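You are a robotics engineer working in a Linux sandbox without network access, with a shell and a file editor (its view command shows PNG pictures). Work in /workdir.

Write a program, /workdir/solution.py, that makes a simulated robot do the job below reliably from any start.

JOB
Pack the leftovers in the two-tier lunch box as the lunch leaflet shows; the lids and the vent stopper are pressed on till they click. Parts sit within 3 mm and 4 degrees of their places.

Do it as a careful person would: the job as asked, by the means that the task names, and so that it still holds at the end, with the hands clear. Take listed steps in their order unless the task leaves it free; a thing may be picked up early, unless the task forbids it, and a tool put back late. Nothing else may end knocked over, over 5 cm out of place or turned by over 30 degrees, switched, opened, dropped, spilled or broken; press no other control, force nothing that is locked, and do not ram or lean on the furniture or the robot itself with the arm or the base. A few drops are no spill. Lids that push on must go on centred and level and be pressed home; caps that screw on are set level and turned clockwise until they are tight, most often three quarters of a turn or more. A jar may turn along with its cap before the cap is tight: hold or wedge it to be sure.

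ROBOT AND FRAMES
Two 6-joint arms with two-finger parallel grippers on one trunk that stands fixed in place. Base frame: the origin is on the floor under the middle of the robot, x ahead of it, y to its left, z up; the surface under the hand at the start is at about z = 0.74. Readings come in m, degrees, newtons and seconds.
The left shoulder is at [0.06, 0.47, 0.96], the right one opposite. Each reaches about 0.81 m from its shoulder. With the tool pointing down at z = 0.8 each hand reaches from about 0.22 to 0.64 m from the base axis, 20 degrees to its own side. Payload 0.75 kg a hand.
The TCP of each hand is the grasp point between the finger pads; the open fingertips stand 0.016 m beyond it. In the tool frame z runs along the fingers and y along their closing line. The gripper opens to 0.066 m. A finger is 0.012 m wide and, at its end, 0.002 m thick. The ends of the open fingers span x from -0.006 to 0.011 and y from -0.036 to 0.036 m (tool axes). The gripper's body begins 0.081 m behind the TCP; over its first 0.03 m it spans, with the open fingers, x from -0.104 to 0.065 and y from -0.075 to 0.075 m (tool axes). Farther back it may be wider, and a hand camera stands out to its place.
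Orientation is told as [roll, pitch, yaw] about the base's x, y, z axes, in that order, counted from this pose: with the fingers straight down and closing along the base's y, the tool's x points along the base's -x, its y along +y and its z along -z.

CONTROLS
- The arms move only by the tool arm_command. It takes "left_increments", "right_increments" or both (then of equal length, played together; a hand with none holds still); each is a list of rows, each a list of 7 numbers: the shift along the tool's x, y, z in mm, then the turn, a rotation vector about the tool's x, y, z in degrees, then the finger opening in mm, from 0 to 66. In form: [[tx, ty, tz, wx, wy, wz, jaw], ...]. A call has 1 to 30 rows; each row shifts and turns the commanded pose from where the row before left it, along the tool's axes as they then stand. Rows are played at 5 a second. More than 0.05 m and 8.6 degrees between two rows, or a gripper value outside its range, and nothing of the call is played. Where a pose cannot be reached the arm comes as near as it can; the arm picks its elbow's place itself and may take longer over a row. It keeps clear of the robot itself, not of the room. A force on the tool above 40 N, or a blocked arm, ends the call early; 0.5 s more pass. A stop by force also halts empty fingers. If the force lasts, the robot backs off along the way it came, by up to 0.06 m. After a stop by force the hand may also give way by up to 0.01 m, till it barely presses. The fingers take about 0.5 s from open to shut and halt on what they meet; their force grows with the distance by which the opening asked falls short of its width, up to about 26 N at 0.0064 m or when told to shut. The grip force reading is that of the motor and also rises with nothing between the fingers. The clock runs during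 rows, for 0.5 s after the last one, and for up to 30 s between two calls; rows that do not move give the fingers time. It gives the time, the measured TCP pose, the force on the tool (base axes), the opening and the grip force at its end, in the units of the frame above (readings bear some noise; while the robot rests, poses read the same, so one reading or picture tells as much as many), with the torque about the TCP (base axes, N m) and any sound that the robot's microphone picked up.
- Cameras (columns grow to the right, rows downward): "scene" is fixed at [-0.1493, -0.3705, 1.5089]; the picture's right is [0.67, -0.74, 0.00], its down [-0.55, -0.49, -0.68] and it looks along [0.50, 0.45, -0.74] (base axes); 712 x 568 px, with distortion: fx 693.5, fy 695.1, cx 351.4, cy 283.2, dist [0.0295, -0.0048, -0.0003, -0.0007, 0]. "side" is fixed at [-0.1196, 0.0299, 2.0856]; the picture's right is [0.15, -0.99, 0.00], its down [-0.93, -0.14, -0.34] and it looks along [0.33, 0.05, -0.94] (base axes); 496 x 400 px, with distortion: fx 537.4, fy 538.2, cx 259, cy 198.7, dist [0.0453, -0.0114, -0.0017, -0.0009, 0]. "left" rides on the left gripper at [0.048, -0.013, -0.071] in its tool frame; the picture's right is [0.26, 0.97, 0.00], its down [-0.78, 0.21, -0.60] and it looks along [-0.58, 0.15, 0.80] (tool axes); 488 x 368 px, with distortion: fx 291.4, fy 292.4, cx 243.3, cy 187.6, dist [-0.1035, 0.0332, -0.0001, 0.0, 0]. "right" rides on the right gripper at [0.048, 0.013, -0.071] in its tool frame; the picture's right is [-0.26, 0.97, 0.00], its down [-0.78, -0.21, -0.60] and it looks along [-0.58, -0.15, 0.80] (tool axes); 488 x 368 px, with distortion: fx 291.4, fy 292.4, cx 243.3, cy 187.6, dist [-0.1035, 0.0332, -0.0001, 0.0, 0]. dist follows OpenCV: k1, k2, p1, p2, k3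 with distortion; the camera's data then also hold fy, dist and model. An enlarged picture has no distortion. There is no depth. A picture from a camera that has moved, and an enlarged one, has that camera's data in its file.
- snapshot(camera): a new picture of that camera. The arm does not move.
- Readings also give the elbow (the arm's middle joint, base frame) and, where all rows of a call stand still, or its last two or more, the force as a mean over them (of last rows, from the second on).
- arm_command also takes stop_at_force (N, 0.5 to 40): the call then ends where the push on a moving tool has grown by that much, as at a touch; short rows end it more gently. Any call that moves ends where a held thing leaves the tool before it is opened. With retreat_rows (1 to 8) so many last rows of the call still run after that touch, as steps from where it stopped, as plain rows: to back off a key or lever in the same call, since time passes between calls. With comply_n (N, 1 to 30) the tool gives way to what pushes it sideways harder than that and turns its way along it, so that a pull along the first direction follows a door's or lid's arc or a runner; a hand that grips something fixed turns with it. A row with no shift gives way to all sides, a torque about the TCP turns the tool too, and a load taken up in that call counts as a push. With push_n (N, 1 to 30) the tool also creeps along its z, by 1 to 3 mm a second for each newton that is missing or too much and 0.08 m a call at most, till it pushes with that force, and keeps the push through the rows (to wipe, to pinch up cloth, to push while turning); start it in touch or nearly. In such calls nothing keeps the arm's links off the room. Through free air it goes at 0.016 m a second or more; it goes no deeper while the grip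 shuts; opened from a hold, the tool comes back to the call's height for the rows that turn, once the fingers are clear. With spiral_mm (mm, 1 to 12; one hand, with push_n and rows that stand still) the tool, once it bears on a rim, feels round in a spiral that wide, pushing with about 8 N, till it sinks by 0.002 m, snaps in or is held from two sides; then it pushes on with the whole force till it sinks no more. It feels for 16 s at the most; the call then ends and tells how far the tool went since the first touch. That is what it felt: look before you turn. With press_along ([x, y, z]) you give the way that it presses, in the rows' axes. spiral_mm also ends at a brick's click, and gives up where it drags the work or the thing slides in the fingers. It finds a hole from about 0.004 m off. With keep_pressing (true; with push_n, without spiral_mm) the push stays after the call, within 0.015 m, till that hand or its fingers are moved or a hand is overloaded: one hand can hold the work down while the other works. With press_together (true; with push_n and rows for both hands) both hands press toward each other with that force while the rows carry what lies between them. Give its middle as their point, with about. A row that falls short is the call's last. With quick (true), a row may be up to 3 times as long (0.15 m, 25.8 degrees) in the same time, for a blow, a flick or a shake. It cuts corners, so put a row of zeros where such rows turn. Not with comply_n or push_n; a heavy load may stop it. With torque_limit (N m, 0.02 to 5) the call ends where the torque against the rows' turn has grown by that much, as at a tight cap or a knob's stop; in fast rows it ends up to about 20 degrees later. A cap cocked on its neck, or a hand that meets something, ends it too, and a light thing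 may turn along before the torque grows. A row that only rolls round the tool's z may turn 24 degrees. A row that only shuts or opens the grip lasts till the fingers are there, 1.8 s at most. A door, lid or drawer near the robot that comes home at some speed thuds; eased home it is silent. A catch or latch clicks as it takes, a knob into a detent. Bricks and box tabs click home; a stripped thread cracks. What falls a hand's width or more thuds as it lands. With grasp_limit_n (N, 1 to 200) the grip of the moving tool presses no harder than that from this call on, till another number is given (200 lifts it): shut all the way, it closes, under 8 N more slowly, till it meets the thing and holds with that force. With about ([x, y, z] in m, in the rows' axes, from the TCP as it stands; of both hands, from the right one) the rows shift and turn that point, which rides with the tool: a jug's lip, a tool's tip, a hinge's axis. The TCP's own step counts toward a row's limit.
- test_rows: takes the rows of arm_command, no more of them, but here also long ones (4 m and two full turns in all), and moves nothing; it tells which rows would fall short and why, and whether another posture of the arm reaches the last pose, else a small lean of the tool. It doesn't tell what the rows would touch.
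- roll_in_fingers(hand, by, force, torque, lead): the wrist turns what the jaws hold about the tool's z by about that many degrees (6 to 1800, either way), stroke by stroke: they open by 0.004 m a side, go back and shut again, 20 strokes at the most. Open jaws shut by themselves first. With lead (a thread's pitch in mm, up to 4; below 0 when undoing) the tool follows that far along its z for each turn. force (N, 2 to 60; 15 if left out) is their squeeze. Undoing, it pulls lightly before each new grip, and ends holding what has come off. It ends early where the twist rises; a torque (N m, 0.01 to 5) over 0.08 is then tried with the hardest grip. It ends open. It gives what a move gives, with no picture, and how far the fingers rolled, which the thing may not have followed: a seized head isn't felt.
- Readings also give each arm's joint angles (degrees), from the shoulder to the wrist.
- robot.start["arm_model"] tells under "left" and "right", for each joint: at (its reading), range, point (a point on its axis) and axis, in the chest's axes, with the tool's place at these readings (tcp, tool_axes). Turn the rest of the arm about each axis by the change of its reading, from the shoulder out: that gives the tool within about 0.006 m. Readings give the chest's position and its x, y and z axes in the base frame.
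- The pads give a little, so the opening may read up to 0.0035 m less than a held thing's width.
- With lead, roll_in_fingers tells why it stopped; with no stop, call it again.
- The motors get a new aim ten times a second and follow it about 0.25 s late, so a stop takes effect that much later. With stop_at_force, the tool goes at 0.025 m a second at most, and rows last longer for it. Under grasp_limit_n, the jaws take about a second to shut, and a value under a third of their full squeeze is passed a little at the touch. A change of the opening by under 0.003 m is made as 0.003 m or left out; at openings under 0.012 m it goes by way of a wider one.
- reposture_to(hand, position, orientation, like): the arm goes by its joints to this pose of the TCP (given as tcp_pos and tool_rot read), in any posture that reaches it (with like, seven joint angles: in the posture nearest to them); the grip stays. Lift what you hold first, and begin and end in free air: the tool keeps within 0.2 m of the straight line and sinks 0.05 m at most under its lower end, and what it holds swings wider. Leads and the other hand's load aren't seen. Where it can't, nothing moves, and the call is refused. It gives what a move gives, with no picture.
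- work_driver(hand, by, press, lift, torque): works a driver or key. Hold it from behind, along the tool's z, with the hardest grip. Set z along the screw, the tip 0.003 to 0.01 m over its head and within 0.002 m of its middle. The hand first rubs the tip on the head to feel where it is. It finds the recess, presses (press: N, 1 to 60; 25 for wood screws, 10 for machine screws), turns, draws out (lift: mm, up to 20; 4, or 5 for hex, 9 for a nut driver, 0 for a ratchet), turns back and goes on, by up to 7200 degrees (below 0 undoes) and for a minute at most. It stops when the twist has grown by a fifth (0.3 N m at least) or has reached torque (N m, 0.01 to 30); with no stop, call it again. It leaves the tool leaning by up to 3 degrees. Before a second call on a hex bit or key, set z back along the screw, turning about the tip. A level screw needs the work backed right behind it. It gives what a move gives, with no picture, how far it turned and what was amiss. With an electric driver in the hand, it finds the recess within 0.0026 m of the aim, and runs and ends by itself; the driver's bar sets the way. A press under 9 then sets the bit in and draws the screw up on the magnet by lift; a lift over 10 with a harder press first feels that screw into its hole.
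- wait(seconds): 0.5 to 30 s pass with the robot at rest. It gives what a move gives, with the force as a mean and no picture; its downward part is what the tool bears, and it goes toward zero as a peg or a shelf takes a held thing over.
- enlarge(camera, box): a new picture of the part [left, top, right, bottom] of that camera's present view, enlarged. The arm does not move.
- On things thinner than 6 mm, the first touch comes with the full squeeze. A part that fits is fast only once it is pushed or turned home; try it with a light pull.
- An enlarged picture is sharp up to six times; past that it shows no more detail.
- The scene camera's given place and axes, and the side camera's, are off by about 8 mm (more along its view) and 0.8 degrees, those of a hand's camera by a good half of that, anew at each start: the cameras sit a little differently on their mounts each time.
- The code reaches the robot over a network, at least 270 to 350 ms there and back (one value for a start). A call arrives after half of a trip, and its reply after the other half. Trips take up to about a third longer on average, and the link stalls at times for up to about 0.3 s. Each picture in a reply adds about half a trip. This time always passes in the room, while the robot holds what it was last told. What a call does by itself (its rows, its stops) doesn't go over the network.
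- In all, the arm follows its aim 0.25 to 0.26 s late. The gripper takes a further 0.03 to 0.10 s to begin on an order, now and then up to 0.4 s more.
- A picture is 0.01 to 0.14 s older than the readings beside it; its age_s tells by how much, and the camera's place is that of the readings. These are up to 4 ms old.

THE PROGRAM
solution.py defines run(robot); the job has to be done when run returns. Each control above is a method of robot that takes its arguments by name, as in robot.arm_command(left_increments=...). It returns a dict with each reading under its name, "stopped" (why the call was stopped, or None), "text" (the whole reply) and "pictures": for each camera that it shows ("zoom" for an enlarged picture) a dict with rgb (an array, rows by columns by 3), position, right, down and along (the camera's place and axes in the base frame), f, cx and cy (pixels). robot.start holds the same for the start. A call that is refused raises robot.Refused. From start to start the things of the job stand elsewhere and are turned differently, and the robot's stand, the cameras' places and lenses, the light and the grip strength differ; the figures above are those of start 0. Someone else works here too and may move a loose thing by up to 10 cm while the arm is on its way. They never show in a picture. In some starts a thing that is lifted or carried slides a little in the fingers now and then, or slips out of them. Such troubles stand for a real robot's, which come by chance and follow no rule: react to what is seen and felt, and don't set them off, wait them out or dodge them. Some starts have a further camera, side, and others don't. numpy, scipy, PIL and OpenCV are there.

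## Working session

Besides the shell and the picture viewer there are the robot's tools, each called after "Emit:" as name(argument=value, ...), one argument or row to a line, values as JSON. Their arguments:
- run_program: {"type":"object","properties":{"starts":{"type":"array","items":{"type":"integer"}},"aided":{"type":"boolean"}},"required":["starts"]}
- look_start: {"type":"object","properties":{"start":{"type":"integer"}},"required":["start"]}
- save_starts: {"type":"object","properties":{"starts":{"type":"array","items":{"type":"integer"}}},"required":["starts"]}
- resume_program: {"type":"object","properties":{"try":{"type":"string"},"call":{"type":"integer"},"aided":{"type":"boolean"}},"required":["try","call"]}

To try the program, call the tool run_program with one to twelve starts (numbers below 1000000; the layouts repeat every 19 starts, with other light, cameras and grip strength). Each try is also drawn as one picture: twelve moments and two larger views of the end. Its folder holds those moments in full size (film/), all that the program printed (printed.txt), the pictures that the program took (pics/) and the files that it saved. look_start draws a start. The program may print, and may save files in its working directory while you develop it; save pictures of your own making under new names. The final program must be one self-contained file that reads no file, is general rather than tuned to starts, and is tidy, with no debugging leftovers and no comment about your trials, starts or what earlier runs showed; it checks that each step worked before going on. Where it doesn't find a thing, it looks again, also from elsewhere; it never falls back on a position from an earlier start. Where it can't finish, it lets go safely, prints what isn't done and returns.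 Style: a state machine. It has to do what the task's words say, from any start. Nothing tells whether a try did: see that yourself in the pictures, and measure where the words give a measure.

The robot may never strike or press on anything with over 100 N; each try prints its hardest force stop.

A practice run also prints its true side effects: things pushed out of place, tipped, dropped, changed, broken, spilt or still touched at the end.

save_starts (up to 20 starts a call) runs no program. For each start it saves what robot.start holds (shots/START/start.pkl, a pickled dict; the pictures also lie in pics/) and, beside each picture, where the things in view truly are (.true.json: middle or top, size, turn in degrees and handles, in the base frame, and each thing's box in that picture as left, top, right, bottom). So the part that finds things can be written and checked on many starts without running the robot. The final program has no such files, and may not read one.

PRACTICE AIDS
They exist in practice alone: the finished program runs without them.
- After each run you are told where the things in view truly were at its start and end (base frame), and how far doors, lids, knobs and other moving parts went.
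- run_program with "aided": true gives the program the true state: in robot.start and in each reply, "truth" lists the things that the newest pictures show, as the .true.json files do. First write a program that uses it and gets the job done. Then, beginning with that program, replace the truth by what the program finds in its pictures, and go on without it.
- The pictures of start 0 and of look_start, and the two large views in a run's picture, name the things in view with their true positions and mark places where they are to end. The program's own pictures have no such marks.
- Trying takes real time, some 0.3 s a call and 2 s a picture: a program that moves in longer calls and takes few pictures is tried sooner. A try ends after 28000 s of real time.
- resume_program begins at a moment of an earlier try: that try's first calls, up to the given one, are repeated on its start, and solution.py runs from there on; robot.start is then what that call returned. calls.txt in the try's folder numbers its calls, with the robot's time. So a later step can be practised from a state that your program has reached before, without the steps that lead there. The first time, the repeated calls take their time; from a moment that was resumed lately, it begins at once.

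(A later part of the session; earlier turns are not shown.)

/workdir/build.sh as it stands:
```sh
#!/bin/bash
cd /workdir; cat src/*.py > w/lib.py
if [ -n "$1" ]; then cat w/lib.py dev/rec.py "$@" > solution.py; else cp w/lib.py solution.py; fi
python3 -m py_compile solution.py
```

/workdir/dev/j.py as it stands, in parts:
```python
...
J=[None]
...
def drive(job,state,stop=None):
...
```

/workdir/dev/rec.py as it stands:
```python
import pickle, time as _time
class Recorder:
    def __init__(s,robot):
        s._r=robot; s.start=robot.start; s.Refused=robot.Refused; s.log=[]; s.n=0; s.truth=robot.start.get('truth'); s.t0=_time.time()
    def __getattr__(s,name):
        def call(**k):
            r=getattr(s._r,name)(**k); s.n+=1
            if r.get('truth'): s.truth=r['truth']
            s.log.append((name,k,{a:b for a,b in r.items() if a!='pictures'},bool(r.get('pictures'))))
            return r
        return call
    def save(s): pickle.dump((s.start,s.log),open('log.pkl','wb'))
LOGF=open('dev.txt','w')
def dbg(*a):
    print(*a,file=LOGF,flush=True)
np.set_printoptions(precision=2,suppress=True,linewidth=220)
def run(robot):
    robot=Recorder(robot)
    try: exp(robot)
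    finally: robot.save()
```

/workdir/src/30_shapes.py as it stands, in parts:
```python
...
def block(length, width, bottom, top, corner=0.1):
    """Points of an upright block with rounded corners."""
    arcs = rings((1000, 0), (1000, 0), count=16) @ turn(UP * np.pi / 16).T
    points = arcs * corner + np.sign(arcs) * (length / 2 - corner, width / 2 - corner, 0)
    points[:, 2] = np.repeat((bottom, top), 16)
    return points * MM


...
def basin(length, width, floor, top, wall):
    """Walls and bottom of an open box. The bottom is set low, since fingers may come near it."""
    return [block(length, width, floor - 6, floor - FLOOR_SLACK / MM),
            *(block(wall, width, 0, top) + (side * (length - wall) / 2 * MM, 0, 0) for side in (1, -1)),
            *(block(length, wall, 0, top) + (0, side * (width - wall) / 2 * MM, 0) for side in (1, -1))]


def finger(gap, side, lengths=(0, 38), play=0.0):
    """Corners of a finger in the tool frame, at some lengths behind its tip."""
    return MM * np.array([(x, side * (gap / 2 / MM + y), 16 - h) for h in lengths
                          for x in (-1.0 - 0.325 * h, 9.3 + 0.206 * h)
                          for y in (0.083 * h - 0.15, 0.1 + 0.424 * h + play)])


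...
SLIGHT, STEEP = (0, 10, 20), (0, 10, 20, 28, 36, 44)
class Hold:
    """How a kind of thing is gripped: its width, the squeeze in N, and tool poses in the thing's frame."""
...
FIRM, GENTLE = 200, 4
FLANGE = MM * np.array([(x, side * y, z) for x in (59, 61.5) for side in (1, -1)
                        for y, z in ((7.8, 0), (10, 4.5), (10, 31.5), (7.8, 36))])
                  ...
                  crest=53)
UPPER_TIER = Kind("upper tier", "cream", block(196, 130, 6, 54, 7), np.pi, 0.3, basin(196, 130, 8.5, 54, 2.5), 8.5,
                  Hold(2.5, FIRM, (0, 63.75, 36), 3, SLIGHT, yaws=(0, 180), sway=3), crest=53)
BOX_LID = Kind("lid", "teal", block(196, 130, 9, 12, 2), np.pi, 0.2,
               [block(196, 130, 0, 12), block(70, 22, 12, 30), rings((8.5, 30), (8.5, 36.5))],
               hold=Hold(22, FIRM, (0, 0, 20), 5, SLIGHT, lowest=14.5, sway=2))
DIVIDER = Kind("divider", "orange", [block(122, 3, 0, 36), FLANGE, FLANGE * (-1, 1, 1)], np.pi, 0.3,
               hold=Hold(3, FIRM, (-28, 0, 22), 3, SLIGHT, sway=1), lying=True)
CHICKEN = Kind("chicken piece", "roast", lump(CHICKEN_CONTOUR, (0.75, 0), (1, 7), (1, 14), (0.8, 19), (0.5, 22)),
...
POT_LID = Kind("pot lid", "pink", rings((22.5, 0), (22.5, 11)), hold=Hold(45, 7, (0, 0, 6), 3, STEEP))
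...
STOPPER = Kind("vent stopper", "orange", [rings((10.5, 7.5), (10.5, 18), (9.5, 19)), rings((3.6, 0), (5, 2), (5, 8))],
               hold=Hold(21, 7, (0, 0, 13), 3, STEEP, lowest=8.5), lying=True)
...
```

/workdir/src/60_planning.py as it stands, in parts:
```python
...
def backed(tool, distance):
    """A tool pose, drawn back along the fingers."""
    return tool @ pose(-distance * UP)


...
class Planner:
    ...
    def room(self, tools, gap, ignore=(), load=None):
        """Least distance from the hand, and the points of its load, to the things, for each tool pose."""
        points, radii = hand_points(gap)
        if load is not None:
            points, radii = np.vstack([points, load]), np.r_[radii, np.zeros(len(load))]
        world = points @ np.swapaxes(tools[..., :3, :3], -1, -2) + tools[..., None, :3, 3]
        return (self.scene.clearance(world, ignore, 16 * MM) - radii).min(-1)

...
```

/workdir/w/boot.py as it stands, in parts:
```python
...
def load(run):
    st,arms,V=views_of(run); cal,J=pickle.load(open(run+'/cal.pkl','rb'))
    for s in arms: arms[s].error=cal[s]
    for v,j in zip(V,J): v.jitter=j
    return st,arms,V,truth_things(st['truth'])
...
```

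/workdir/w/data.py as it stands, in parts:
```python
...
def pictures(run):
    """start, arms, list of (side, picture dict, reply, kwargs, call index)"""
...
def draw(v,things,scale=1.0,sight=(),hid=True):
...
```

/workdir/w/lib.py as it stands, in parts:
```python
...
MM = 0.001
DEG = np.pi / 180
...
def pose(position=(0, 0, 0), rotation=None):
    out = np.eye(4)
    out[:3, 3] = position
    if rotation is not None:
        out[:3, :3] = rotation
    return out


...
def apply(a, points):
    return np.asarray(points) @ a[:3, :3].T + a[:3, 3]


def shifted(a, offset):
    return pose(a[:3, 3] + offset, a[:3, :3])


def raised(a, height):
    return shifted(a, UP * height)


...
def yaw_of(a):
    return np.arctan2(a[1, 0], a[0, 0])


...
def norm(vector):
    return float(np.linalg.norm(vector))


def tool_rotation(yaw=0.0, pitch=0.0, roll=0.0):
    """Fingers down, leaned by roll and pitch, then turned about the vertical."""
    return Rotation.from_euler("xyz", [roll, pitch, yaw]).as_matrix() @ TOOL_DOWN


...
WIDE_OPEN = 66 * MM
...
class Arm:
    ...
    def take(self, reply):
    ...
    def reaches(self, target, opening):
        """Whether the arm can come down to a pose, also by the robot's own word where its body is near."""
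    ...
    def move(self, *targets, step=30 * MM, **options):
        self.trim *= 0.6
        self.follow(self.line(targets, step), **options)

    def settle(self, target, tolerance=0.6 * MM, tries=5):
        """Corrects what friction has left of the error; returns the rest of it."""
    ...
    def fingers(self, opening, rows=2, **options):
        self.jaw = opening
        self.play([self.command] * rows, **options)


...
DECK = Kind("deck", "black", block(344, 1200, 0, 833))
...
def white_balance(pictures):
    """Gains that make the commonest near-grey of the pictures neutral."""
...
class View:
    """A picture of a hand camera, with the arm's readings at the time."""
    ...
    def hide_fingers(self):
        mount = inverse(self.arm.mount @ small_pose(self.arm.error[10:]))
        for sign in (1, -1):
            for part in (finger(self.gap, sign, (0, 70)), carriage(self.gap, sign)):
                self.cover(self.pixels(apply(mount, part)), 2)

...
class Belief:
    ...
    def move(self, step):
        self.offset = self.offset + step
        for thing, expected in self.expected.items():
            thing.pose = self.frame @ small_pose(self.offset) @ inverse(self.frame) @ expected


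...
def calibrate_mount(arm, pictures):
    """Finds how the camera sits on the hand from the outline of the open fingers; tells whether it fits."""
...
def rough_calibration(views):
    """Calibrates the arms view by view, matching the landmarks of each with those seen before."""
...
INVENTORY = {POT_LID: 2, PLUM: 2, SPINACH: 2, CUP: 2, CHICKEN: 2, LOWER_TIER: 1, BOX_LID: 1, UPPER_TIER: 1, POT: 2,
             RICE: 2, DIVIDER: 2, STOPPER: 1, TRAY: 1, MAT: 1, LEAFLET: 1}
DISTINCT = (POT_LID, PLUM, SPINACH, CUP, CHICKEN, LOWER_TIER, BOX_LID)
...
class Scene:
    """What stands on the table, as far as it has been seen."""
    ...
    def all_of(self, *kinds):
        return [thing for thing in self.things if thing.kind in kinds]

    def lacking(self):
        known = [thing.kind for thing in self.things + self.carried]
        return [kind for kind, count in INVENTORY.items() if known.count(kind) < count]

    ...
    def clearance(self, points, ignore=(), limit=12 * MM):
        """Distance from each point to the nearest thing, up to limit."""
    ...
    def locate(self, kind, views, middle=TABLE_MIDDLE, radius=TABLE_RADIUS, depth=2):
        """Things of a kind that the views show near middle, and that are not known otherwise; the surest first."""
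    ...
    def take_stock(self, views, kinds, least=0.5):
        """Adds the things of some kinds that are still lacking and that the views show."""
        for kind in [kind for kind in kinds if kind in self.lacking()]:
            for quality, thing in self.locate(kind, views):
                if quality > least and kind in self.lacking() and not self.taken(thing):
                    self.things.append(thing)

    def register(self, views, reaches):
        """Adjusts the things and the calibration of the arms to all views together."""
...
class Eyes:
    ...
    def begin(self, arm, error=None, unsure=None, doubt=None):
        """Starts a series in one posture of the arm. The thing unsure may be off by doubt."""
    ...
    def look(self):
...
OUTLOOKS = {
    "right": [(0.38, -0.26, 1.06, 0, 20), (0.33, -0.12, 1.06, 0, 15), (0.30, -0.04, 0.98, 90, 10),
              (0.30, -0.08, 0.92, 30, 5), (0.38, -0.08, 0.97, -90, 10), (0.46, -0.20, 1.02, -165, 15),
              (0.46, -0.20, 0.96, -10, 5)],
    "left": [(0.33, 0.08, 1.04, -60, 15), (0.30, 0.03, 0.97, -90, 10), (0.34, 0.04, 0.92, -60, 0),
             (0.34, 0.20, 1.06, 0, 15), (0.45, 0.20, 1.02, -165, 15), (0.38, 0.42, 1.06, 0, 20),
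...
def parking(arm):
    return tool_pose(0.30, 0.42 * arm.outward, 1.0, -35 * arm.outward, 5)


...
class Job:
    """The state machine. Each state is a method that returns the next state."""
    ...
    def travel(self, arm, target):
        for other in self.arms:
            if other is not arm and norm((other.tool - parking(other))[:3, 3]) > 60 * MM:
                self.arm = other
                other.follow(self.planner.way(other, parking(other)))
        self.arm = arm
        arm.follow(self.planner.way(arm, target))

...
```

View /tmp/m.png

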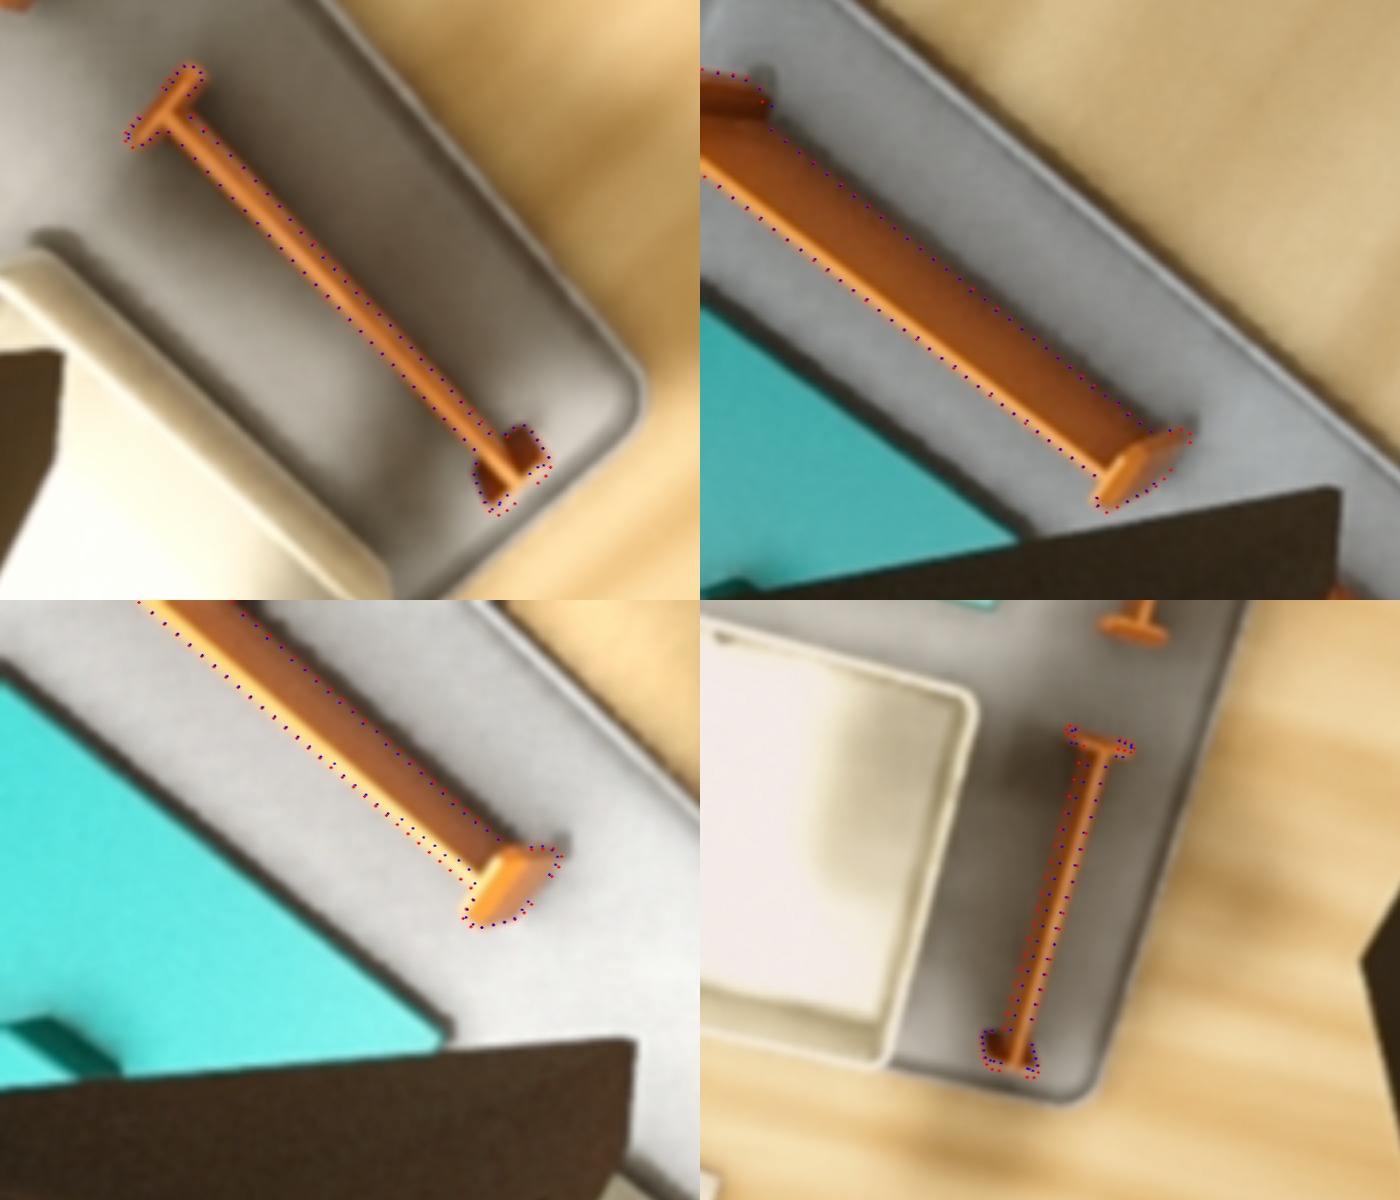

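```bash
cd /workdir; ls shots | tr '\n' ' '; python3 - <<'E'
import pickle,glob,json,numpy as np
for s in sorted(map(int,[p.split('/')[1] for p in glob.glob('shots/*')])):
    T={}
    for f in glob.glob('shots/%d/pics/*.true.json'%s):
        j=json.load(open(f)); j=j if isinstance(j,list) else j.get('things',j)
        for t in j: T[t['name'],tuple(t['centre'])]=t
    print(s,[(k[0][:5],k[1][:2],t['yaw'],t['tilt']) for k,t in T.items() if 'tier' in k[0]],[(k[1][:2],t['yaw'],t['tilt']) for k,t in T.items() if k[0]=='divider'])
E
```

```text
0 1 10 11 12 13 14 15 16 17 18 2 3 4 5 6 7 8 9 0 [('lower', (0.365, 0.129), -92.0, 0), ('upper', (0.426, 0.37), -90.0, 0)] [((0.27, 0.513), -90.0, 0), ((0.426, 0.513), -90.0, 0)]
1 [('lower', (0.351, 0.081), -90.0, 0), ('upper', (0.426, 0.32), -90.0, 0)] [((0.27, 0.463), -90.0, 0), ((0.426, 0.463), -90.0, 0)]
2 [('lower', (0.365, 0.08), -83.0, 0), ('upper', (0.426, 0.32), -90.0, 0)] [((0.27, 0.463), -90.0, 0), ((0.537, 0.509), -169.0, 90)]
3 [('lower', (0.403, 0.14), -91.0, 0), ('upper', (0.476, 0.37), -90.0, 0)] [((0.32, 0.513), -90.0, 0), ((0.462, 0.529), -100.0, 0)]
4 [('lower', (0.329, 0.091), -90.0, 0), ('upper', (0.426, 0.32), -90.0, 0)] [((0.27, 0.463), -90.0, 0), ((0.426, 0.463), -90.0, 0)]
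5 [('lower', (0.397, 0.121), -88.0, 0), ('upper', (0.426, 0.37), -90.0, 0)] [((0.27, 0.513), -90.0, 0), ((0.426, 0.513), -90.0, 0)]
6 [('lower', (0.382, 0.13), -92.0, 0), ('upper', (0.426, 0.37), -90.0, 0)] [((0.27, 0.513), -90.0, 0), ((0.426, 0.513), -90.0, 0)]
7 [('lower', (0.43, 0.223), -94.0, 0), ('upper', (0.476, 0.47), -90.0, 0)] [((0.32, 0.613), -90.0, 0), ((0.466, 0.624), -106.0, 0)]
8 [('lower', (0.375, 0.119), -93.0, 0), ('upper', (0.476, 0.37), -90.0, 0)] [((0.32, 0.513), -90.0, 0), ((0.476, 0.513), -90.0, 0)]
9 [('lower', (0.385, 0.106), -178.0, 0), ('upper', (0.426, 0.32), -90.0, 0)] [((0.27, 0.463), -90.0, 0), ((0.426, 0.463), -90.0, 0)]
10 [('lower', (0.398, 0.13), -90.0, 0), ('upper', (0.476, 0.37), -90.0, 0)] [((0.32, 0.513), -90.0, 0), ((0.476, 0.513), -90.0, 0)]
11 [('lower', (0.473, 0.085), -96.0, 0), ('upper', (0.526, 0.32), -90.0, 0)] [((0.37, 0.463), -90.0, 0), ((0.526, 0.463), -90.0, 0)]
12 [('lower', (0.387, 0.004), 174.0, 0), ('upper', (0.426, 0.27), -90.0, 0)] [((0.27, 0.413), -90.0, 0), ((0.426, 0.413), -90.0, 0)]
13 [('lower', (0.362, 0.131), 89.0, 0), ('upper', (0.426, 0.37), -90.0, 0)] [((0.27, 0.513), -90.0, 0), ((0.426, 0.513), -90.0, 0)]
14 [('lower', (0.363, -0.001), 174.0, 0), ('upper', (0.426, 0.27), -90.0, 0)] [((0.27, 0.413), -90.0, 0), ((0.426, 0.413), -90.0, 0)]
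15 [('lower', (0.323, 0.037), -86.0, 0), ('upper', (0.426, 0.27), -90.0, 0)] [((0.27, 0.413), -90.0, 0), ((0.426, 0.413), -90.0, 0)]
16 [('lower', (0.428, 0.175), -160.0, 0), ('upper', (0.476, 0.42), -90.0, 0)] [((0.32, 0.563), -90.0, 0), ((0.476, 0.563), -90.0, 0)]
17 [('lower', (0.391, 0.123), 84.0, 0), ('upper', (0.426, 0.37), -90.0, 0)] [((0.288, 0.501), -85.0, 0), ((0.426, 0.513), -90.0, 0)]
18 [('lower', (0.329, 0.049), 5.0, 0), ('upper', (0.476, 0.27), -90.0, 0)] [((0.32, 0.413), -90.0, 0), ((0.476, 0.413), -90.0, 0)]
```

```bash
cd /workdir; python3 - <<'E'
s=open('src/30_shapes.py').read()
s=s.replace("basin(196, 130, 8.5, 54, 2.5), 8.5,","basin(196, 130, 10, 54, 2.5), 10,")
s=s.replace("[block(122, 3, 0, 36), FLANGE","[block(122, 2, 0.3, 35.7), FLANGE").replace("hold=Hold(3, FIRM, (-28","hold=Hold(2, FIRM, (-28")
s=s.replace("hold=Hold(22, FIRM, (0, 0, 20), 5, SLIGHT, lowest=14.5, sway=2))","hold=Hold(22, FIRM, (0, 0, 20), 5, SLIGHT, lowest=14.5, sway=2), crest=11)")
open('src/30_shapes.py','w').write(s)
s=open('src/60_planning.py').read()
s=s.replace("self.scene.clearance(world, ignore, 16 * MM)","self.scene.clearance(world, ignore, 19 * MM)")
open('src/60_planning.py','w').write(s)
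E
cat > dev/e7.py <<'E'
def exp(robot):
    job=J[0]=Job(robot); drive(job,job.survey,lambda j:j.state_name=='choose')
    sc=job.scene; dbg([(t.kind.name[:4],np.round(t.pose[:3,3]*1e3).tolist()) for t in sc.things])
    def touch(arm,name,thing,local,pitch,opening,yaw=None):
        job.thing=thing
        p=apply(thing.pose,np.array(local)*MM); yaw=np.arctan2(*(p-arm.shoulder)[1::-1]) if yaw is None else yaw
        def tool():
            p=apply(thing.pose,np.array(local)*MM); t=pose(rotation=tool_rotation(yaw,pitch*DEG))
            tips=np.vstack([finger(0,s,(0,)) for s in (1,-1)]); w=apply(t,tips); low=w[w[:,2]<w[:,2].min()+.0005].mean(0)
            return shifted(t,p-low)
        if not arm.reaches(tool(),.03): dbg('no reach',name); return
        job.eyes.begin(arm,unsure=None)
        job.travel(arm,backed(tool(),.15)); job.eyes.look(); arm.move(backed(tool(),.045)); job.eyes.look()
        arm.fingers(opening*MM,1); arm.move(raised(tool(),.007),step=.012); arm.settle(raised(tool(),.007),.0007,2)
        out=[]
        for d in (4,2,0,-2,-4):
            arm.move(raised(tool(),d*MM)); out.append('%.1f(%.0f)'%((arm.tool-tool())[2,3]*1e3,arm.force[2]))
        dbg('TOUCH',arm.side,name,pitch,opening,*out,'z',np.round(thing.pose[2,3]*1e3,1),'mount',arm.error[10:13]*1e3)
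        arm.move(backed(tool(),.06)); arm.fingers(WIDE_OPEN,1)
    R,L=job.arms
    lid=sc.all_of(BOX_LID)[0]; pk=min(sc.all_of(POT_LID),key=lambda t:norm(t.middle-R.shoulder)); st=sc.all_of(STOPPER)[0]
    touch(L,'plate',lid,(0,35,12),0,0); touch(L,'plate',lid,(0,35,12),0,30,yaw_of(lid.pose)); touch(L,'handle',lid,(24,0,30),0,0)
    touch(L,'mat',lid,(0,-90 if lid.pose[0,1]<0 else 90,0),0,0) if False else None
    touch(L,'floor',job.box,(-50,0,4),0,0)
    touch(R,'pink',pk,(0,0,11),0,0); touch(R,'pink',pk,(0,0,11),-30,0); touch(R,'stopper',st,(0,0,19),0,0)
    for arm in job.arms: job.travel(arm,parking(arm))
E
./build.sh dev/j.py dev/e7.py
```

```text
(no output)
```

Emit:
run_program(
  starts=[1,13,17,18],
  aided=true,
)

```text
start 1: the program crashed; ended at 163 s after 64 calls; force stops 1, the hardest at 42 N; side effects: lb lid is still touched; picture: runs/018_start1/film.png
truly, at the start (base frame, m): lower lunch box tier middle [0.351, 0.081, 0.767], turned -90.0 degrees; upper lunch box tier middle [0.426, 0.32, 0.771], turned -90.0 degrees; divider middle [0.27, 0.463, 0.762], turned -90.0 degrees; leftover chicken piece middle [0.223, -0.101, 0.755], turned -95.0 degrees; leftover spinach clump middle [0.296, -0.084, 0.752], turned -90.0 degrees; rice ball middle [0.295, -0.218, 0.76], turned -90.0 degrees; sauce pot middle [0.374, -0.084, 0.757], turned -90.0 degrees; fluted cup middle [0.453, -0.087, 0.755], turned -90.0 degrees; small plum middle [0.452, -0.239, 0.759], turned -33.0 degrees; divider middle [0.426, 0.463, 0.762], turned -90.0 degrees; leftover chicken piece middle [0.222, -0.206, 0.755], turned -85.0 degrees; leftover spinach clump middle [0.295, -0.152, 0.752], turned -10.0 degrees; rice ball middle [0.295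, -0.288, 0.76], turned -10.0 degrees; sauce pot middle [0.361, -0.145, 0.757], turned -118.0 degrees; fluted cup middle [0.6, -0.223, 0.751], turned 20.0 degrees; small plum middle [0.431, -0.299, 0.759], turned 57.0 degrees
truly, at the end (base frame, m): lower lunch box tier middle [0.351, 0.081, 0.767], turned -90.0 degrees; upper lunch box tier middle [0.426, 0.32, 0.771], turned -90.0 degrees; divider middle [0.27, 0.463, 0.762], turned -90.0 degrees; leftover chicken piece middle [0.223, -0.101, 0.755], turned -95.0 degrees; leftover spinach clump middle [0.296, -0.084, 0.752], turned -90.0 degrees; rice ball middle [0.295, -0.218, 0.76], turned -90.0 degrees; sauce pot middle [0.374, -0.084, 0.757], turned -90.0 degrees; fluted cup middle [0.453, -0.087, 0.755], turned -90.0 degrees; small plum middle [0.452, -0.239, 0.759], turned -33.0 degrees; divider middle [0.426, 0.463, 0.762], turned -90.0 degrees; leftover chicken piece middle [0.222, -0.206, 0.755], turned -85.0 degrees; leftover spinach clump middle [0.295, -0.152, 0.752], turned -10.0 degrees; rice ball middle [0.295, -0.288, 0.76], turned -10.0 degrees; sauce pot middle [0.361, -0.145, 0.757], turned -118.0 degrees; fluted cup middle [0.6, -0.223, 0.751], turned 20.0 degrees; small plum middle [0.431, -0.299, 0.759], turned 57.0 degrees
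Traceback (most recent call last):
  File "solution.py", line 1619, in run
    try: exp(robot)
         ~~~^^^^^^^
  File "solution.py", line 1705, in exp
    touch(L,'plate',lid,(0,35,12),0,0); touch(L,'plate',lid,(0,35,12),0,30,yaw_of(lid.pose)); touch(L,'handle',lid,(24,0,30),0,0)
                                        ~~~~~^^^^^^^^^^^^^^^^^^^^^^^^^^^^^^^^^^^^^^^^^^^^^^^
  File "solution.py", line 1700, in touch
    arm.move(raised(tool(),d*MM)); out.append('%.1f(%.0f)'%((arm.tool-tool())[2,3]*1e3,arm.force[2]))
    ~~~~~~~~^^^^^^^^^^^^^^^^^^^^^
  File "solution.py", line 338, in move
    self.follow(self.line(targets, step), **options)
    ~~~~~~~~~~~^^^^^^^^^^^^^^^^^^^^^^^^^^^^^^^^^^^^^
  File "solution.py", line 280, in follow
    self.play(commands, **options)
    ~~~~~~~~~^^^^^^^^^^^^^^^^^^^^^
  File "solution.py", line 255, in play
    raise Interrupted(reply["stopped"])
<run_path>.Interrupted: stopped in row 4 (left hand): the force on the tool passed its limit at 42 N (the readings are from after the stop); the commanded pose is now the measured one

start 13: the program crashed; ended at 164 s after 67 calls; force stops 1, the hardest at 43 N; side effects: lb lid is still touched; picture: runs/018_start13/film.png
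truly, at the start (base frame, m): lower lunch box tier middle [0.362, 0.131, 0.767], turned 89.0 degrees; upper lunch box tier middle [0.426, 0.37, 0.771], turned -90.0 degrees; divider middle [0.27, 0.513, 0.762], turned -90.0 degrees; leftover chicken piece middle [0.233, -0.055, 0.755], turned -95.0 degrees; leftover spinach clump middle [0.306, -0.038, 0.752], turned -90.0 degrees; rice ball middle [0.306, -0.172, 0.76], turned -90.0 degrees; sauce pot middle [0.384, -0.038, 0.757], turned -90.0 degrees; fluted cup middle [0.463, -0.04, 0.755], turned -90.0 degrees; small plum middle [0.463, -0.184, 0.759], turned -90.0 degrees; divider middle [0.426, 0.513, 0.762], turned -90.0 degrees; leftover chicken piece middle [0.233, -0.16, 0.755], turned -85.0 degrees; leftover spinach clump middle [0.299, -0.117, 0.752], turned 5.0 degrees; rice ball middle [0.306, -0.242, 0.76], turned -10.0 degrees; sauce pot middle [0.384, -0.106, 0.757], turned -90.0 degrees; fluted cup middle [0.571, -0.104, 0.751], turned 145.0 degrees; small plum middle [0.463, -0.246, 0.759], turned -90.0 degrees
truly, at the end (base frame, m): lower lunch box tier middle [0.362, 0.131, 0.767], turned 89.0 degrees; upper lunch box tier middle [0.426, 0.37, 0.771], turned -90.0 degrees; divider middle [0.27, 0.513, 0.762], turned -90.0 degrees; leftover chicken piece middle [0.233, -0.055, 0.755], turned -95.0 degrees; leftover spinach clump middle [0.306, -0.038, 0.752], turned -90.0 degrees; rice ball middle [0.306, -0.172, 0.76], turned -90.0 degrees; sauce pot middle [0.384, -0.038, 0.757], turned -90.0 degrees; fluted cup middle [0.463, -0.04, 0.755], turned -90.0 degrees; small plum middle [0.463, -0.184, 0.759], turned -90.0 degrees; divider middle [0.426, 0.513, 0.762], turned -90.0 degrees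; leftover chicken piece middle [0.233, -0.16, 0.755], turned -85.0 degrees; leftover spinach clump middle [0.299, -0.117, 0.752], turned 5.0 degrees; rice ball middle [0.306, -0.242, 0.76], turned -10.0 degrees; sauce pot middle [0.384, -0.106, 0.757], turned -90.0 degrees; fluted cup middle [0.571, -0.104, 0.751], turned 145.0 degrees; small plum middle [0.463, -0.246, 0.759], turned -90.0 degrees
Traceback (most recent call last):
  File "solution.py", line 1619, in run
    try: exp(robot)
         ~~~^^^^^^^
  File "solution.py", line 1705, in exp
    touch(L,'plate',lid,(0,35,12),0,0); touch(L,'plate',lid,(0,35,12),0,30,yaw_of(lid.pose)); touch(L,'handle',lid,(24,0,30),0,0)
                                                                                              ~~~~~^^^^^^^^^^^^^^^^^^^^^^^^^^^^^^
  File "solution.py", line 1700, in touch
    arm.move(raised(tool(),d*MM)); out.append('%.1f(%.0f)'%((arm.tool-tool())[2,3]*1e3,arm.force[2]))
    ~~~~~~~~^^^^^^^^^^^^^^^^^^^^^
  File "solution.py", line 338, in move
    self.follow(self.line(targets, step), **options)
    ~~~~~~~~~~~^^^^^^^^^^^^^^^^^^^^^^^^^^^^^^^^^^^^^
  File "solution.py", line 280, in follow
    self.play(commands, **options)
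    ~~~~~~~~~^^^^^^^^^^^^^^^^^^^^^
  File "solution.py", line 255, in play
    raise Interrupted(reply["stopped"])
<run_path>.Interrupted: stopped in row 4 (left hand): the force on the tool passed its limit at 43 N (the readings are from after the stop); the commanded pose is now the measured one

start 17: the program crashed; ended at 86 s after 36 calls; force stops 0; side effects: none; picture: runs/018_start17/film.png
truly, at the start (base frame, m): lower lunch box tier middle [0.391, 0.123, 0.767], turned 84.0 degrees; upper lunch box tier middle [0.426, 0.37, 0.771], turned -90.0 degrees; divider middle [0.288, 0.501, 0.762], turned -85.0 degrees; leftover chicken piece middle [0.233, -0.055, 0.755], turned -95.0 degrees; leftover spinach clump middle [0.32, -0.035, 0.752], turned -3.0 degrees; rice ball middle [0.306, -0.172, 0.76], turned -90.0 degrees; sauce pot middle [0.384, -0.038, 0.757], turned -90.0 degrees; fluted cup middle [0.463, -0.04, 0.755], turned -90.0 degrees; small plum middle [0.463, -0.184, 0.759], turned -90.0 degrees; divider middle [0.426, 0.513, 0.762], turned -90.0 degrees; leftover chicken piece middle [0.233, -0.16, 0.755], turned -85.0 degrees; leftover spinach clump middle [0.306, -0.106, 0.752], turned -10.0 degrees; rice ball middle [0.306, -0.242, 0.76], turned -10.0 degrees; sauce pot middle [0.384, -0.106, 0.757], turned -90.0 degrees; fluted cup middle [0.554, -0.136, 0.751], turned -48.0 degrees; small plum middle [0.463, -0.246, 0.759], turned -90.0 degrees
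truly, at the end (base frame, m): lower lunch box tier middle [0.391, 0.123, 0.767], turned 84.0 degrees; upper lunch box tier middle [0.426, 0.37, 0.771], turned -90.0 degrees; divider middle [0.288, 0.501, 0.762], turned -85.0 degrees; leftover chicken piece middle [0.233, -0.055, 0.755], turned -95.0 degrees; leftover spinach clump middle [0.32, -0.035, 0.752], turned -3.0 degrees; rice ball middle [0.306, -0.172, 0.76], turned -90.0 degrees; sauce pot middle [0.384, -0.038, 0.757], turned -90.0 degrees; fluted cup middle [0.463, -0.04, 0.755], turned -90.0 degrees; small plum middle [0.463, -0.184, 0.759], turned -90.0 degrees; divider middle [0.426, 0.513, 0.762], turned -90.0 degrees; leftover chicken piece middle [0.233, -0.16, 0.755], turned -85.0 degrees; leftover spinach clump middle [0.306, -0.106, 0.752], turned -10.0 degrees; rice ball middle [0.306, -0.242, 0.76], turned -10.0 degrees; sauce pot middle [0.384, -0.106, 0.757], turned -90.0 degrees; fluted cup middle [0.554, -0.136, 0.751], turned -48.0 degrees; small plum middle [0.463, -0.246, 0.759], turned -90.0 degrees
Traceback (most recent call last):
  File "solution.py", line 1619, in run
    try: exp(robot)
         ~~~^^^^^^^
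  File "solution.py", line 1685, in exp
    job=J[0]=Job(robot); drive(job,job.survey,lambda j:j.state_name=='choose')
                         ~~~~~^^^^^^^^^^^^^^^^^^^^^^^^^^^^^^^^^^^^^^^^^^^^^^^^
  File "solution.py", line 1678, in drive
    nxt=state()
  File "solution.py", line 1447, in survey
    raise GiveUp("not found")
<run_path>.GiveUp: not found

start 18: the program ran to its end; ended at 271 s after 126 calls; force stops 0; side effects: none; picture: runs/018_start18/film.png
truly, at the start (base frame, m): lower lunch box tier middle [0.329, 0.049, 0.767], turned 5.0 degrees; upper lunch box tier middle [0.476, 0.27, 0.771], turned -90.0 degrees; divider middle [0.32, 0.413, 0.762], turned -90.0 degrees; leftover chicken piece middle [0.273, -0.149, 0.755], turned -97.0 degrees; leftover spinach clump middle [0.347, -0.135, 0.752], turned -92.0 degrees; rice ball middle [0.343, -0.269, 0.76], turned -92.0 degrees; sauce pot middle [0.424, -0.115, 0.757], turned -68.0 degrees; fluted cup middle [0.499, -0.197, 0.755], turned 23.0 degrees; small plum middle [0.499, -0.285, 0.759], turned -92.0 degrees; divider middle [0.476, 0.413, 0.762], turned -90.0 degrees; leftover chicken piece middle [0.27, -0.254, 0.755], turned -87.0 degrees; leftover spinach clump middle [0.33, -0.207, 0.752], turned 75.0 degrees; rice ball middle [0.341, -0.338, 0.76], turned -12.0 degrees; sauce pot middle [0.423, -0.205, 0.757], turned -92.0 degrees; fluted cup middle [0.611, -0.311, 0.751], turned -142.0 degrees; small plum middle [0.497, -0.347, 0.759], turned -92.0 degrees
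truly, at the end (base frame, m): lower lunch box tier middle [0.33, 0.047, 0.767], turned 5.0 degrees; upper lunch box tier middle [0.476, 0.27, 0.771], turned -90.0 degrees; divider middle [0.32, 0.413, 0.762], turned -90.0 degrees; leftover chicken piece middle [0.274, -0.149, 0.755], turned -97.0 degrees; leftover spinach clump middle [0.347, -0.134, 0.752], turned -92.0 degrees; rice ball middle [0.343, -0.268, 0.76], turned -92.0 degrees; sauce pot middle [0.425, -0.115, 0.757], turned -68.0 degrees; fluted cup middle [0.499, -0.197, 0.755], turned 23.0 degrees; small plum middle [0.5, -0.285, 0.759], turned -92.0 degrees; divider middle [0.476, 0.413, 0.762], turned -90.0 degrees; leftover chicken piece middle [0.27, -0.254, 0.755], turned -87.0 degrees; leftover spinach clump middle [0.33, -0.207, 0.752], turned 75.0 degrees; rice ball middle [0.341, -0.338, 0.76], turned -12.0 degrees; sauce pot middle [0.423, -0.205, 0.757], turned -92.0 degrees; fluted cup middle [0.611, -0.311, 0.751], turned -142.0 degrees; small plum middle [0.498, -0.347, 0.759], turned -92.0 degrees
```

```bash
cd /workdir; for s in 1 13 18; do echo == $s; grep -v "^>" runs/018_start$s/dev.txt | cut -c1-210 | grep -v "^\[" ; done
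```

```text
== 1
  look 39 cal (-1.1 1.1 -1.9|0.4 0.4 0.1) box (0.0 -0.0 -0.0|0.0 0.0 0.1) lid:109/109 low:35/35 +5
  look 41 cal (-1.8 2.4 -1.7|0.4 0.5 0.1) box (0.0 -0.0 -0.0|-0.0 0.0 0.1) lid:128/128 +1
  settle 45 (0.2 -0.2 -0.1|-0.2 -0.0 -0.1) F [-1.2  0.4 -0.2]
TOUCH left plate 0 0 3.5(-2) 2.2(-2) 0.7(-1) 0.6(13) 0.5(24) z 743.6 mount [-0.26  2.48 -1.14]
  look 55 cal (-1.7 1.0 -1.0|0.2 0.4 0.2) box (0.0 0.0 0.0|0.0 0.0 0.0) lid:106/106 +1
  look 57 cal (-2.5 2.2 -1.1|0.2 0.4 0.4) box (0.0 0.0 0.0|0.0 0.0 0.0) lid:102/102 +1
  settle 59 (0.1 -0.5 0.4|-0.2 -0.1 -0.1) F [-0.1  0.2 -0.6]
  STOPPED stopped in row 4 (left hand): the force on the tool passed its limit at 42 N (the readings are from after the stop); the commanded pose is now the measured one
  TEXT 64 ['stops so far: 1, the hardest at 42 N', 'stopped in row 4 (left hand): the force on the tool passed its limit at 42 N (the readings are from after the stop); the commanded pose is now the measured on
== 13
  look 39 cal (0.8 -0.5 -0.0|-0.1 -0.1 0.1) box (-0.1 -0.1 -0.0|-0.0 -0.0 0.1) lid:116/116 low:19/19 +3
  look 41 cal (0.4 -0.5 0.1|-0.1 -0.1 0.1) box (-0.1 -0.1 -0.0|-0.0 0.0 0.1) lid:130/130 +0
  settle 45 (-0.8 0.2 -0.1|0.1 0.1 -0.1) F [-2.2  1.  -0.7]
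TOUCH left plate 0 0 4.6(-3) 3.5(-2) 1.1(-1) -0.2(15) -0.4(27) z 743.0 mount [ 0.08 -5.44 -0.07]
no reach plate
  look 56 cal (0.3 -0.3 0.1|-0.0 -0.0 -0.0) box (0.0 0.0 0.0|0.0 0.0 0.0) lid:110/110 +3
  look 58 cal (-0.1 -0.5 0.0|-0.0 -0.0 -0.0) box (0.0 0.0 0.0|0.0 0.0 0.0) lid:111/111 +2
  settle 62 (1.4 -0.7 -0.4|-0.1 -0.2 0.1) F [ 3.4 -0.9  0.1]
  STOPPED stopped in row 4 (left hand): the force on the tool passed its limit at 43 N (the readings are from after the stop); the commanded pose is now the measured one
  TEXT 67 ['stops so far: 1, the hardest at 43 N', 'stopped in row 4 (left hand): the force on the tool passed its limit at 43 N (the readings are from after the stop); the commanded pose is now the measured on
== 18
  look 39 cal (-0.6 0.4 -1.1|0.1 0.2 0.1) box (-0.0 0.1 -0.0|0.0 0.0 0.0) lid:111/111 low:31/31 +5
  look 41 cal (-1.3 0.9 -1.2|0.1 0.2 0.1) box (-0.0 0.0 0.0|-0.0 0.0 -0.0) lid:129/129 low:23/23 +1
  settle 44 (0.1 -0.7 0.9|-0.2 -0.1 0.0) F [-1.1  1.1 -1.1]
TOUCH left plate 0 0 4.1(0) 2.3(-2) 1.5(2) 1.5(6) 1.5(16) z 743.0 mount [3.36 2.66 0.17]
  look 54 cal (-0.5 0.8 -0.8|0.2 0.2 0.1) box (0.0 0.0 0.0|0.0 0.0 0.0) lid:107/107 +1
  look 56 cal (-1.2 1.4 -1.6|0.3 0.2 0.1) box (0.0 0.0 0.0|0.0 0.0 0.0) lid:100/100 +1
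  settle 58 (0.3 0.4 -0.6|0.1 -0.1 -0.1) F [ 1.   0.2 -2.1]
TOUCH left plate 0 30 3.9(-1) 2.5(1) 1.0(5) 0.9(9) 0.8(14) z 743.0 mount [3.36 2.66 0.17]
  look 67 cal (-0.9 0.4 -1.1|0.2 0.2 -0.1) box (0.0 0.0 0.0|0.0 0.0 0.0) lid:114/114 +3
  look 69 cal (-1.6 1.1 -1.4|0.1 0.2 -0.1) box (0.0 0.0 0.0|0.0 0.0 0.0) lid:124/124 +3
  settle 72 (0.0 -0.1 -0.3|-0.0 -0.2 -0.1) F [-0.6  0.3 -0.5]
TOUCH left handle 0 0 5.2(-0) 1.9(-0) 1.3(1) 1.1(8) 1.1(10) z 743.0 mount [3.36 2.66 0.17]
  look 82 cal (-0.2 -0.1 -0.4|0.0 -0.0 0.0) box (0.2 0.0 0.0|0.0 -0.0 0.0) low:150/150 +14
  look 84 cal (-0.2 0.2 -0.9|0.0 -0.0 0.1) box (0.2 -0.1 -0.0|-0.0 -0.0 -0.0) low:84/84 +5
  settle 88 (-0.7 0.3 -1.8|0.1 0.1 -0.2) F [ 1.1 -1.4 -0.7]
TOUCH left floor 0 0 4.8(-0) 3.0(-0) 0.7(-1) 0.6(1) 0.7(3) z 739.9 mount [3.36 2.66 0.17]
  look 98 cal (0.1 -0.1 -0.4|-0.0 0.0 0.0) box (0.0 0.0 0.0|0.0 0.0 0.0) pot:42/44 +5
  look 100 cal (-0.3 -0.2 -0.7|-0.0 -0.0 0.1) box (0.0 0.0 0.0|0.0 0.0 0.0) pot:65/67 +4
  settle 103 (-0.1 -0.4 -0.2|-0.0 -0.0 0.1) F [ 1.6 -0.5 -0.2]
TOUCH right pink 0 0 4.0(0) 1.7(-1) 0.5(2) 0.4(5) 0.4(10) z 744.2 mount [  5.99   5.73 -13.49]
no reach pink
  look 113 cal (-0.6 0.0 0.1|0.0 0.1 -0.0) box (0.0 0.0 0.0|0.0 0.0 0.0) ven:23/24 +10
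  look 115 cal (-1.0 -0.3 -0.5|0.0 0.0 0.0) box (0.0 0.0 0.0|0.0 0.0 0.0) ven:29/33 +9
  settle 117 (0.3 0.5 0.5|-0.2 -0.0 0.2) F [ 0.6  1.  -1. ]
TOUCH right stopper 0 0 3.9(-1) 1.7(-2) 0.7(3) 0.4(12) 0.1(24) z 744.0 mount [  5.99   5.73 -13.49]
```

```bash
cd /workdir; python3 - <<'E'
import pickle,numpy as np
for s,r in ((1,range(55,64)),(13,range(58,67))):
    st,log=pickle.load(open('runs/018_start%d/log.pkl'%s,'rb'))
    for i in r:
        n,k,r_,p=log[i]
        print(s,i+1,n,[r_.get(x) for x in ('left_tcp_pos','left_finger_gap','left_ft_force')],[row[:3] for row in k.get('left_increments',[])][-5:])
E
```

```text
1 56 arm_command [[0.2345, 0.3288, 0.8151], 0.0658, [0.5, -1.7, -1.0]] [[-0.5, -1.3, 19.6], [-0.2, -0.1, 6.5], [-0.0, -0.0, -0.0], [-0.0, -0.0, -0.0], [2.1, -3.1, -4.4]]
1 57 enlarge [None, None, None] []
1 58 arm_command [[0.2344, 0.3289, 0.8151], 0.0298, [0.8, -1.0, -1.3]] [[0.0, 0.0, 0.0]]
1 59 arm_command [[0.2355, 0.3289, 0.7776], 0.0298, [-0.1, 0.2, -0.6]] [[-0.1, -0.4, 7.1], [-0.0, -0.1, 2.3], [-0.0, 0.0, 0.0], [-0.0, 0.0, 0.0], [2.5, -3.5, -4.0]]
1 60 arm_command [[0.2347, 0.3298, 0.7741], 0.0298, [0.1, 0.1, -1.8]] [[-1.8, 0.6, 6.1], [0.0, -0.0, 0.0], [0.0, -0.0, 0.0], [1.6, -0.7, -3.2]]
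1 61 arm_command [[0.2355, 0.3292, 0.7723], 0.0298, [0.7, -1.0, -0.3]] [[-2.9, 3.0, 5.9], [-0.0, -0.0, -0.0], [-0.0, -0.0, -0.0], [2.9, -3.1, -4.0]]
1 62 arm_command [[0.2364, 0.3281, 0.7716], 0.0298, [0.5, 0.6, 9.0]] [[0.4, -1.2, 4.4], [0.0, 0.0, 0.0], [0.0, 0.0, 0.0], [-0.5, 1.2, -2.4]]
1 63 arm_command [[0.2365, 0.328, 0.7716], 0.0295, [-5.2, -0.3, 11.5]] [[-1.7, 1.2, 5.5], [0.0, -0.0, -0.0], [0.0, -0.0, -0.0], [1.5, -1.2, -3.4]]
1 64 arm_command [[0.2366, 0.3279, 0.7716], 0.0298, [0.1, -0.8, 8.8]] [[-1.1, 1.1, 4.4], [-0.4, 0.2, 1.4], [-0.0, 0.0, -0.0], [-0.0, 0.0, -0.0], [1.3, -1.3, -3.6]]
13 59 arm_command [[0.2742, 0.3952, 0.8323], 0.0, [-1.0, 0.8, -1.0]] [[0.0, 0.0, 0.0]]
13 60 arm_command [[0.2736, 0.396, 0.7942], 0.0, [0.7, 0.1, -1.5]] [[-0.1, -0.0, 6.9], [-0.0, 0.0, 2.3], [-0.0, 0.0, 0.0], [-0.0, 0.0, 0.0], [-4.2, 0.0, -4.4]]
13 61 arm_command [[0.275, 0.396, 0.7953], 0.0, [0.4, 0.1, 0.4]] [[-4.1, 0.4, -4.4], [0.0, 0.0, 0.0], [0.0, 0.0, 0.0], [4.1, -0.3, 4.2]]
13 62 arm_command [[0.2755, 0.3954, 0.7948], 0.0, [3.4, -0.9, 0.1]] [[-0.2, -0.3, -2.3], [-0.0, 0.0, -0.0], [-0.0, 0.0, -0.0], [0.4, 0.2, 2.3]]
13 63 arm_command [[0.2742, 0.3963, 0.7916], 0.0, [-3.0, 2.0, -1.1]] [[4.5, 0.2, 7.2], [-0.0, -0.0, 0.0], [-0.0, -0.0, 0.0], [-4.3, -0.3, -4.3]]
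13 64 arm_command [[0.274, 0.3964, 0.7901], 0.0, [-1.4, 0.3, -2.1]] [[-1.3, 0.1, 4.3], [-0.0, 0.0, -0.0], [-0.0, 0.0, -0.0], [1.2, -0.2, -2.3]]
13 65 arm_command [[0.2745, 0.396, 0.7888], 0.0, [1.2, -1.3, 4.6]] [[4.2, -0.9, 6.1], [-0.0, -0.0, -0.0], [-0.0, -0.0, -0.0], [-4.2, 0.8, -4.1]]
13 66 arm_command [[0.2747, 0.396, 0.7887], 0.0, [-4.4, 1.1, 14.8]] [[4.2, -0.4, 6.2], [0.0, -0.0, -0.0], [0.0, -0.0, -0.0], [-4.2, 0.3, -4.2]]
13 67 arm_command [[0.2749, 0.3961, 0.789], 0.0003, [-1.9, 0.8, 2.1]] [[4.2, -0.3, 5.6], [0.2, -0.6, 1.1], [-0.0, -0.0, -0.0], [-0.0, -0.0, -0.0], [-4.3, 0.8, -4.5]]
```

```bash
cd /workdir
cat > w/t23.py <<'E'
from boot import *
import lib,time
run=sys.argv[1]
st,arms,P=pictures(run); V=[]
for s,a in arms.items():
    pp=[p for p in P if p[0]==s][:len(OUTLOOKS[s])]
    a.balance=white_balance([p[1] for p in pp]); a.take(pp[-1][2]); print(s,'mount',calibrate_mount(a,[p[1] for p in pp]),a.error[10:13]*1e3)
    for _,j,rep,k,i in pp: a.take(rep); v=View(a,j); v.hide_fingers(); V.append(v)
rough_calibration(V); sc=Scene()
for v in V: v.things=sc.things
sc.take_stock(V,DISTINCT,0.3); print([t.kind.name for t in sc.things]); sc.register(V,(20,12,8,4)); sc.take_stock(V,INVENTORY); sc.register(V,(5,3,3))
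print('lack',[k.name for k in sc.lacking()])
for k in sc.lacking(): print(k.name,[(round(q,2),t.pose[:3,3]) for q,t in sc.locate(k,V)])
ims=[draw(v,[t for t in sc.things if t.kind is not DECK],.7,hid=False) for v in V]; ims.append(ims[0]*0)
cv2.imwrite('/tmp/m.png',np.vstack([np.hstack(ims[i:i+4]) for i in range(0,16,4)]))
E
python3 w/t23.py runs/018_start17
```

```text
left mount True [0.57 3.74 1.23]
right mount True [-0.28  0.69 -4.95]
['deck', 'pot lid', 'pot lid', 'plum', 'plum', 'spinach clump', 'spinach clump', 'fluted cup', 'fluted cup', 'chicken piece', 'chicken piece', 'lower tier', 'lid']
lack ['leaflet']
leaflet [(np.float64(0.29), array([ 0.3 , -0.29,  0.75])), (np.float64(0.26), array([ 0.38, -0.08,  0.75])), (np.float64(0.24), array([ 0.19, -0.08,  0.74])), (np.float64(0.22), array([ 0.75, -0.02,  0.74])), (np.float64(0.13), array([0.51, 0.42, 0.74])), (np.float64(0.12), array([0.33, 0.4 , 0.75]))]
```

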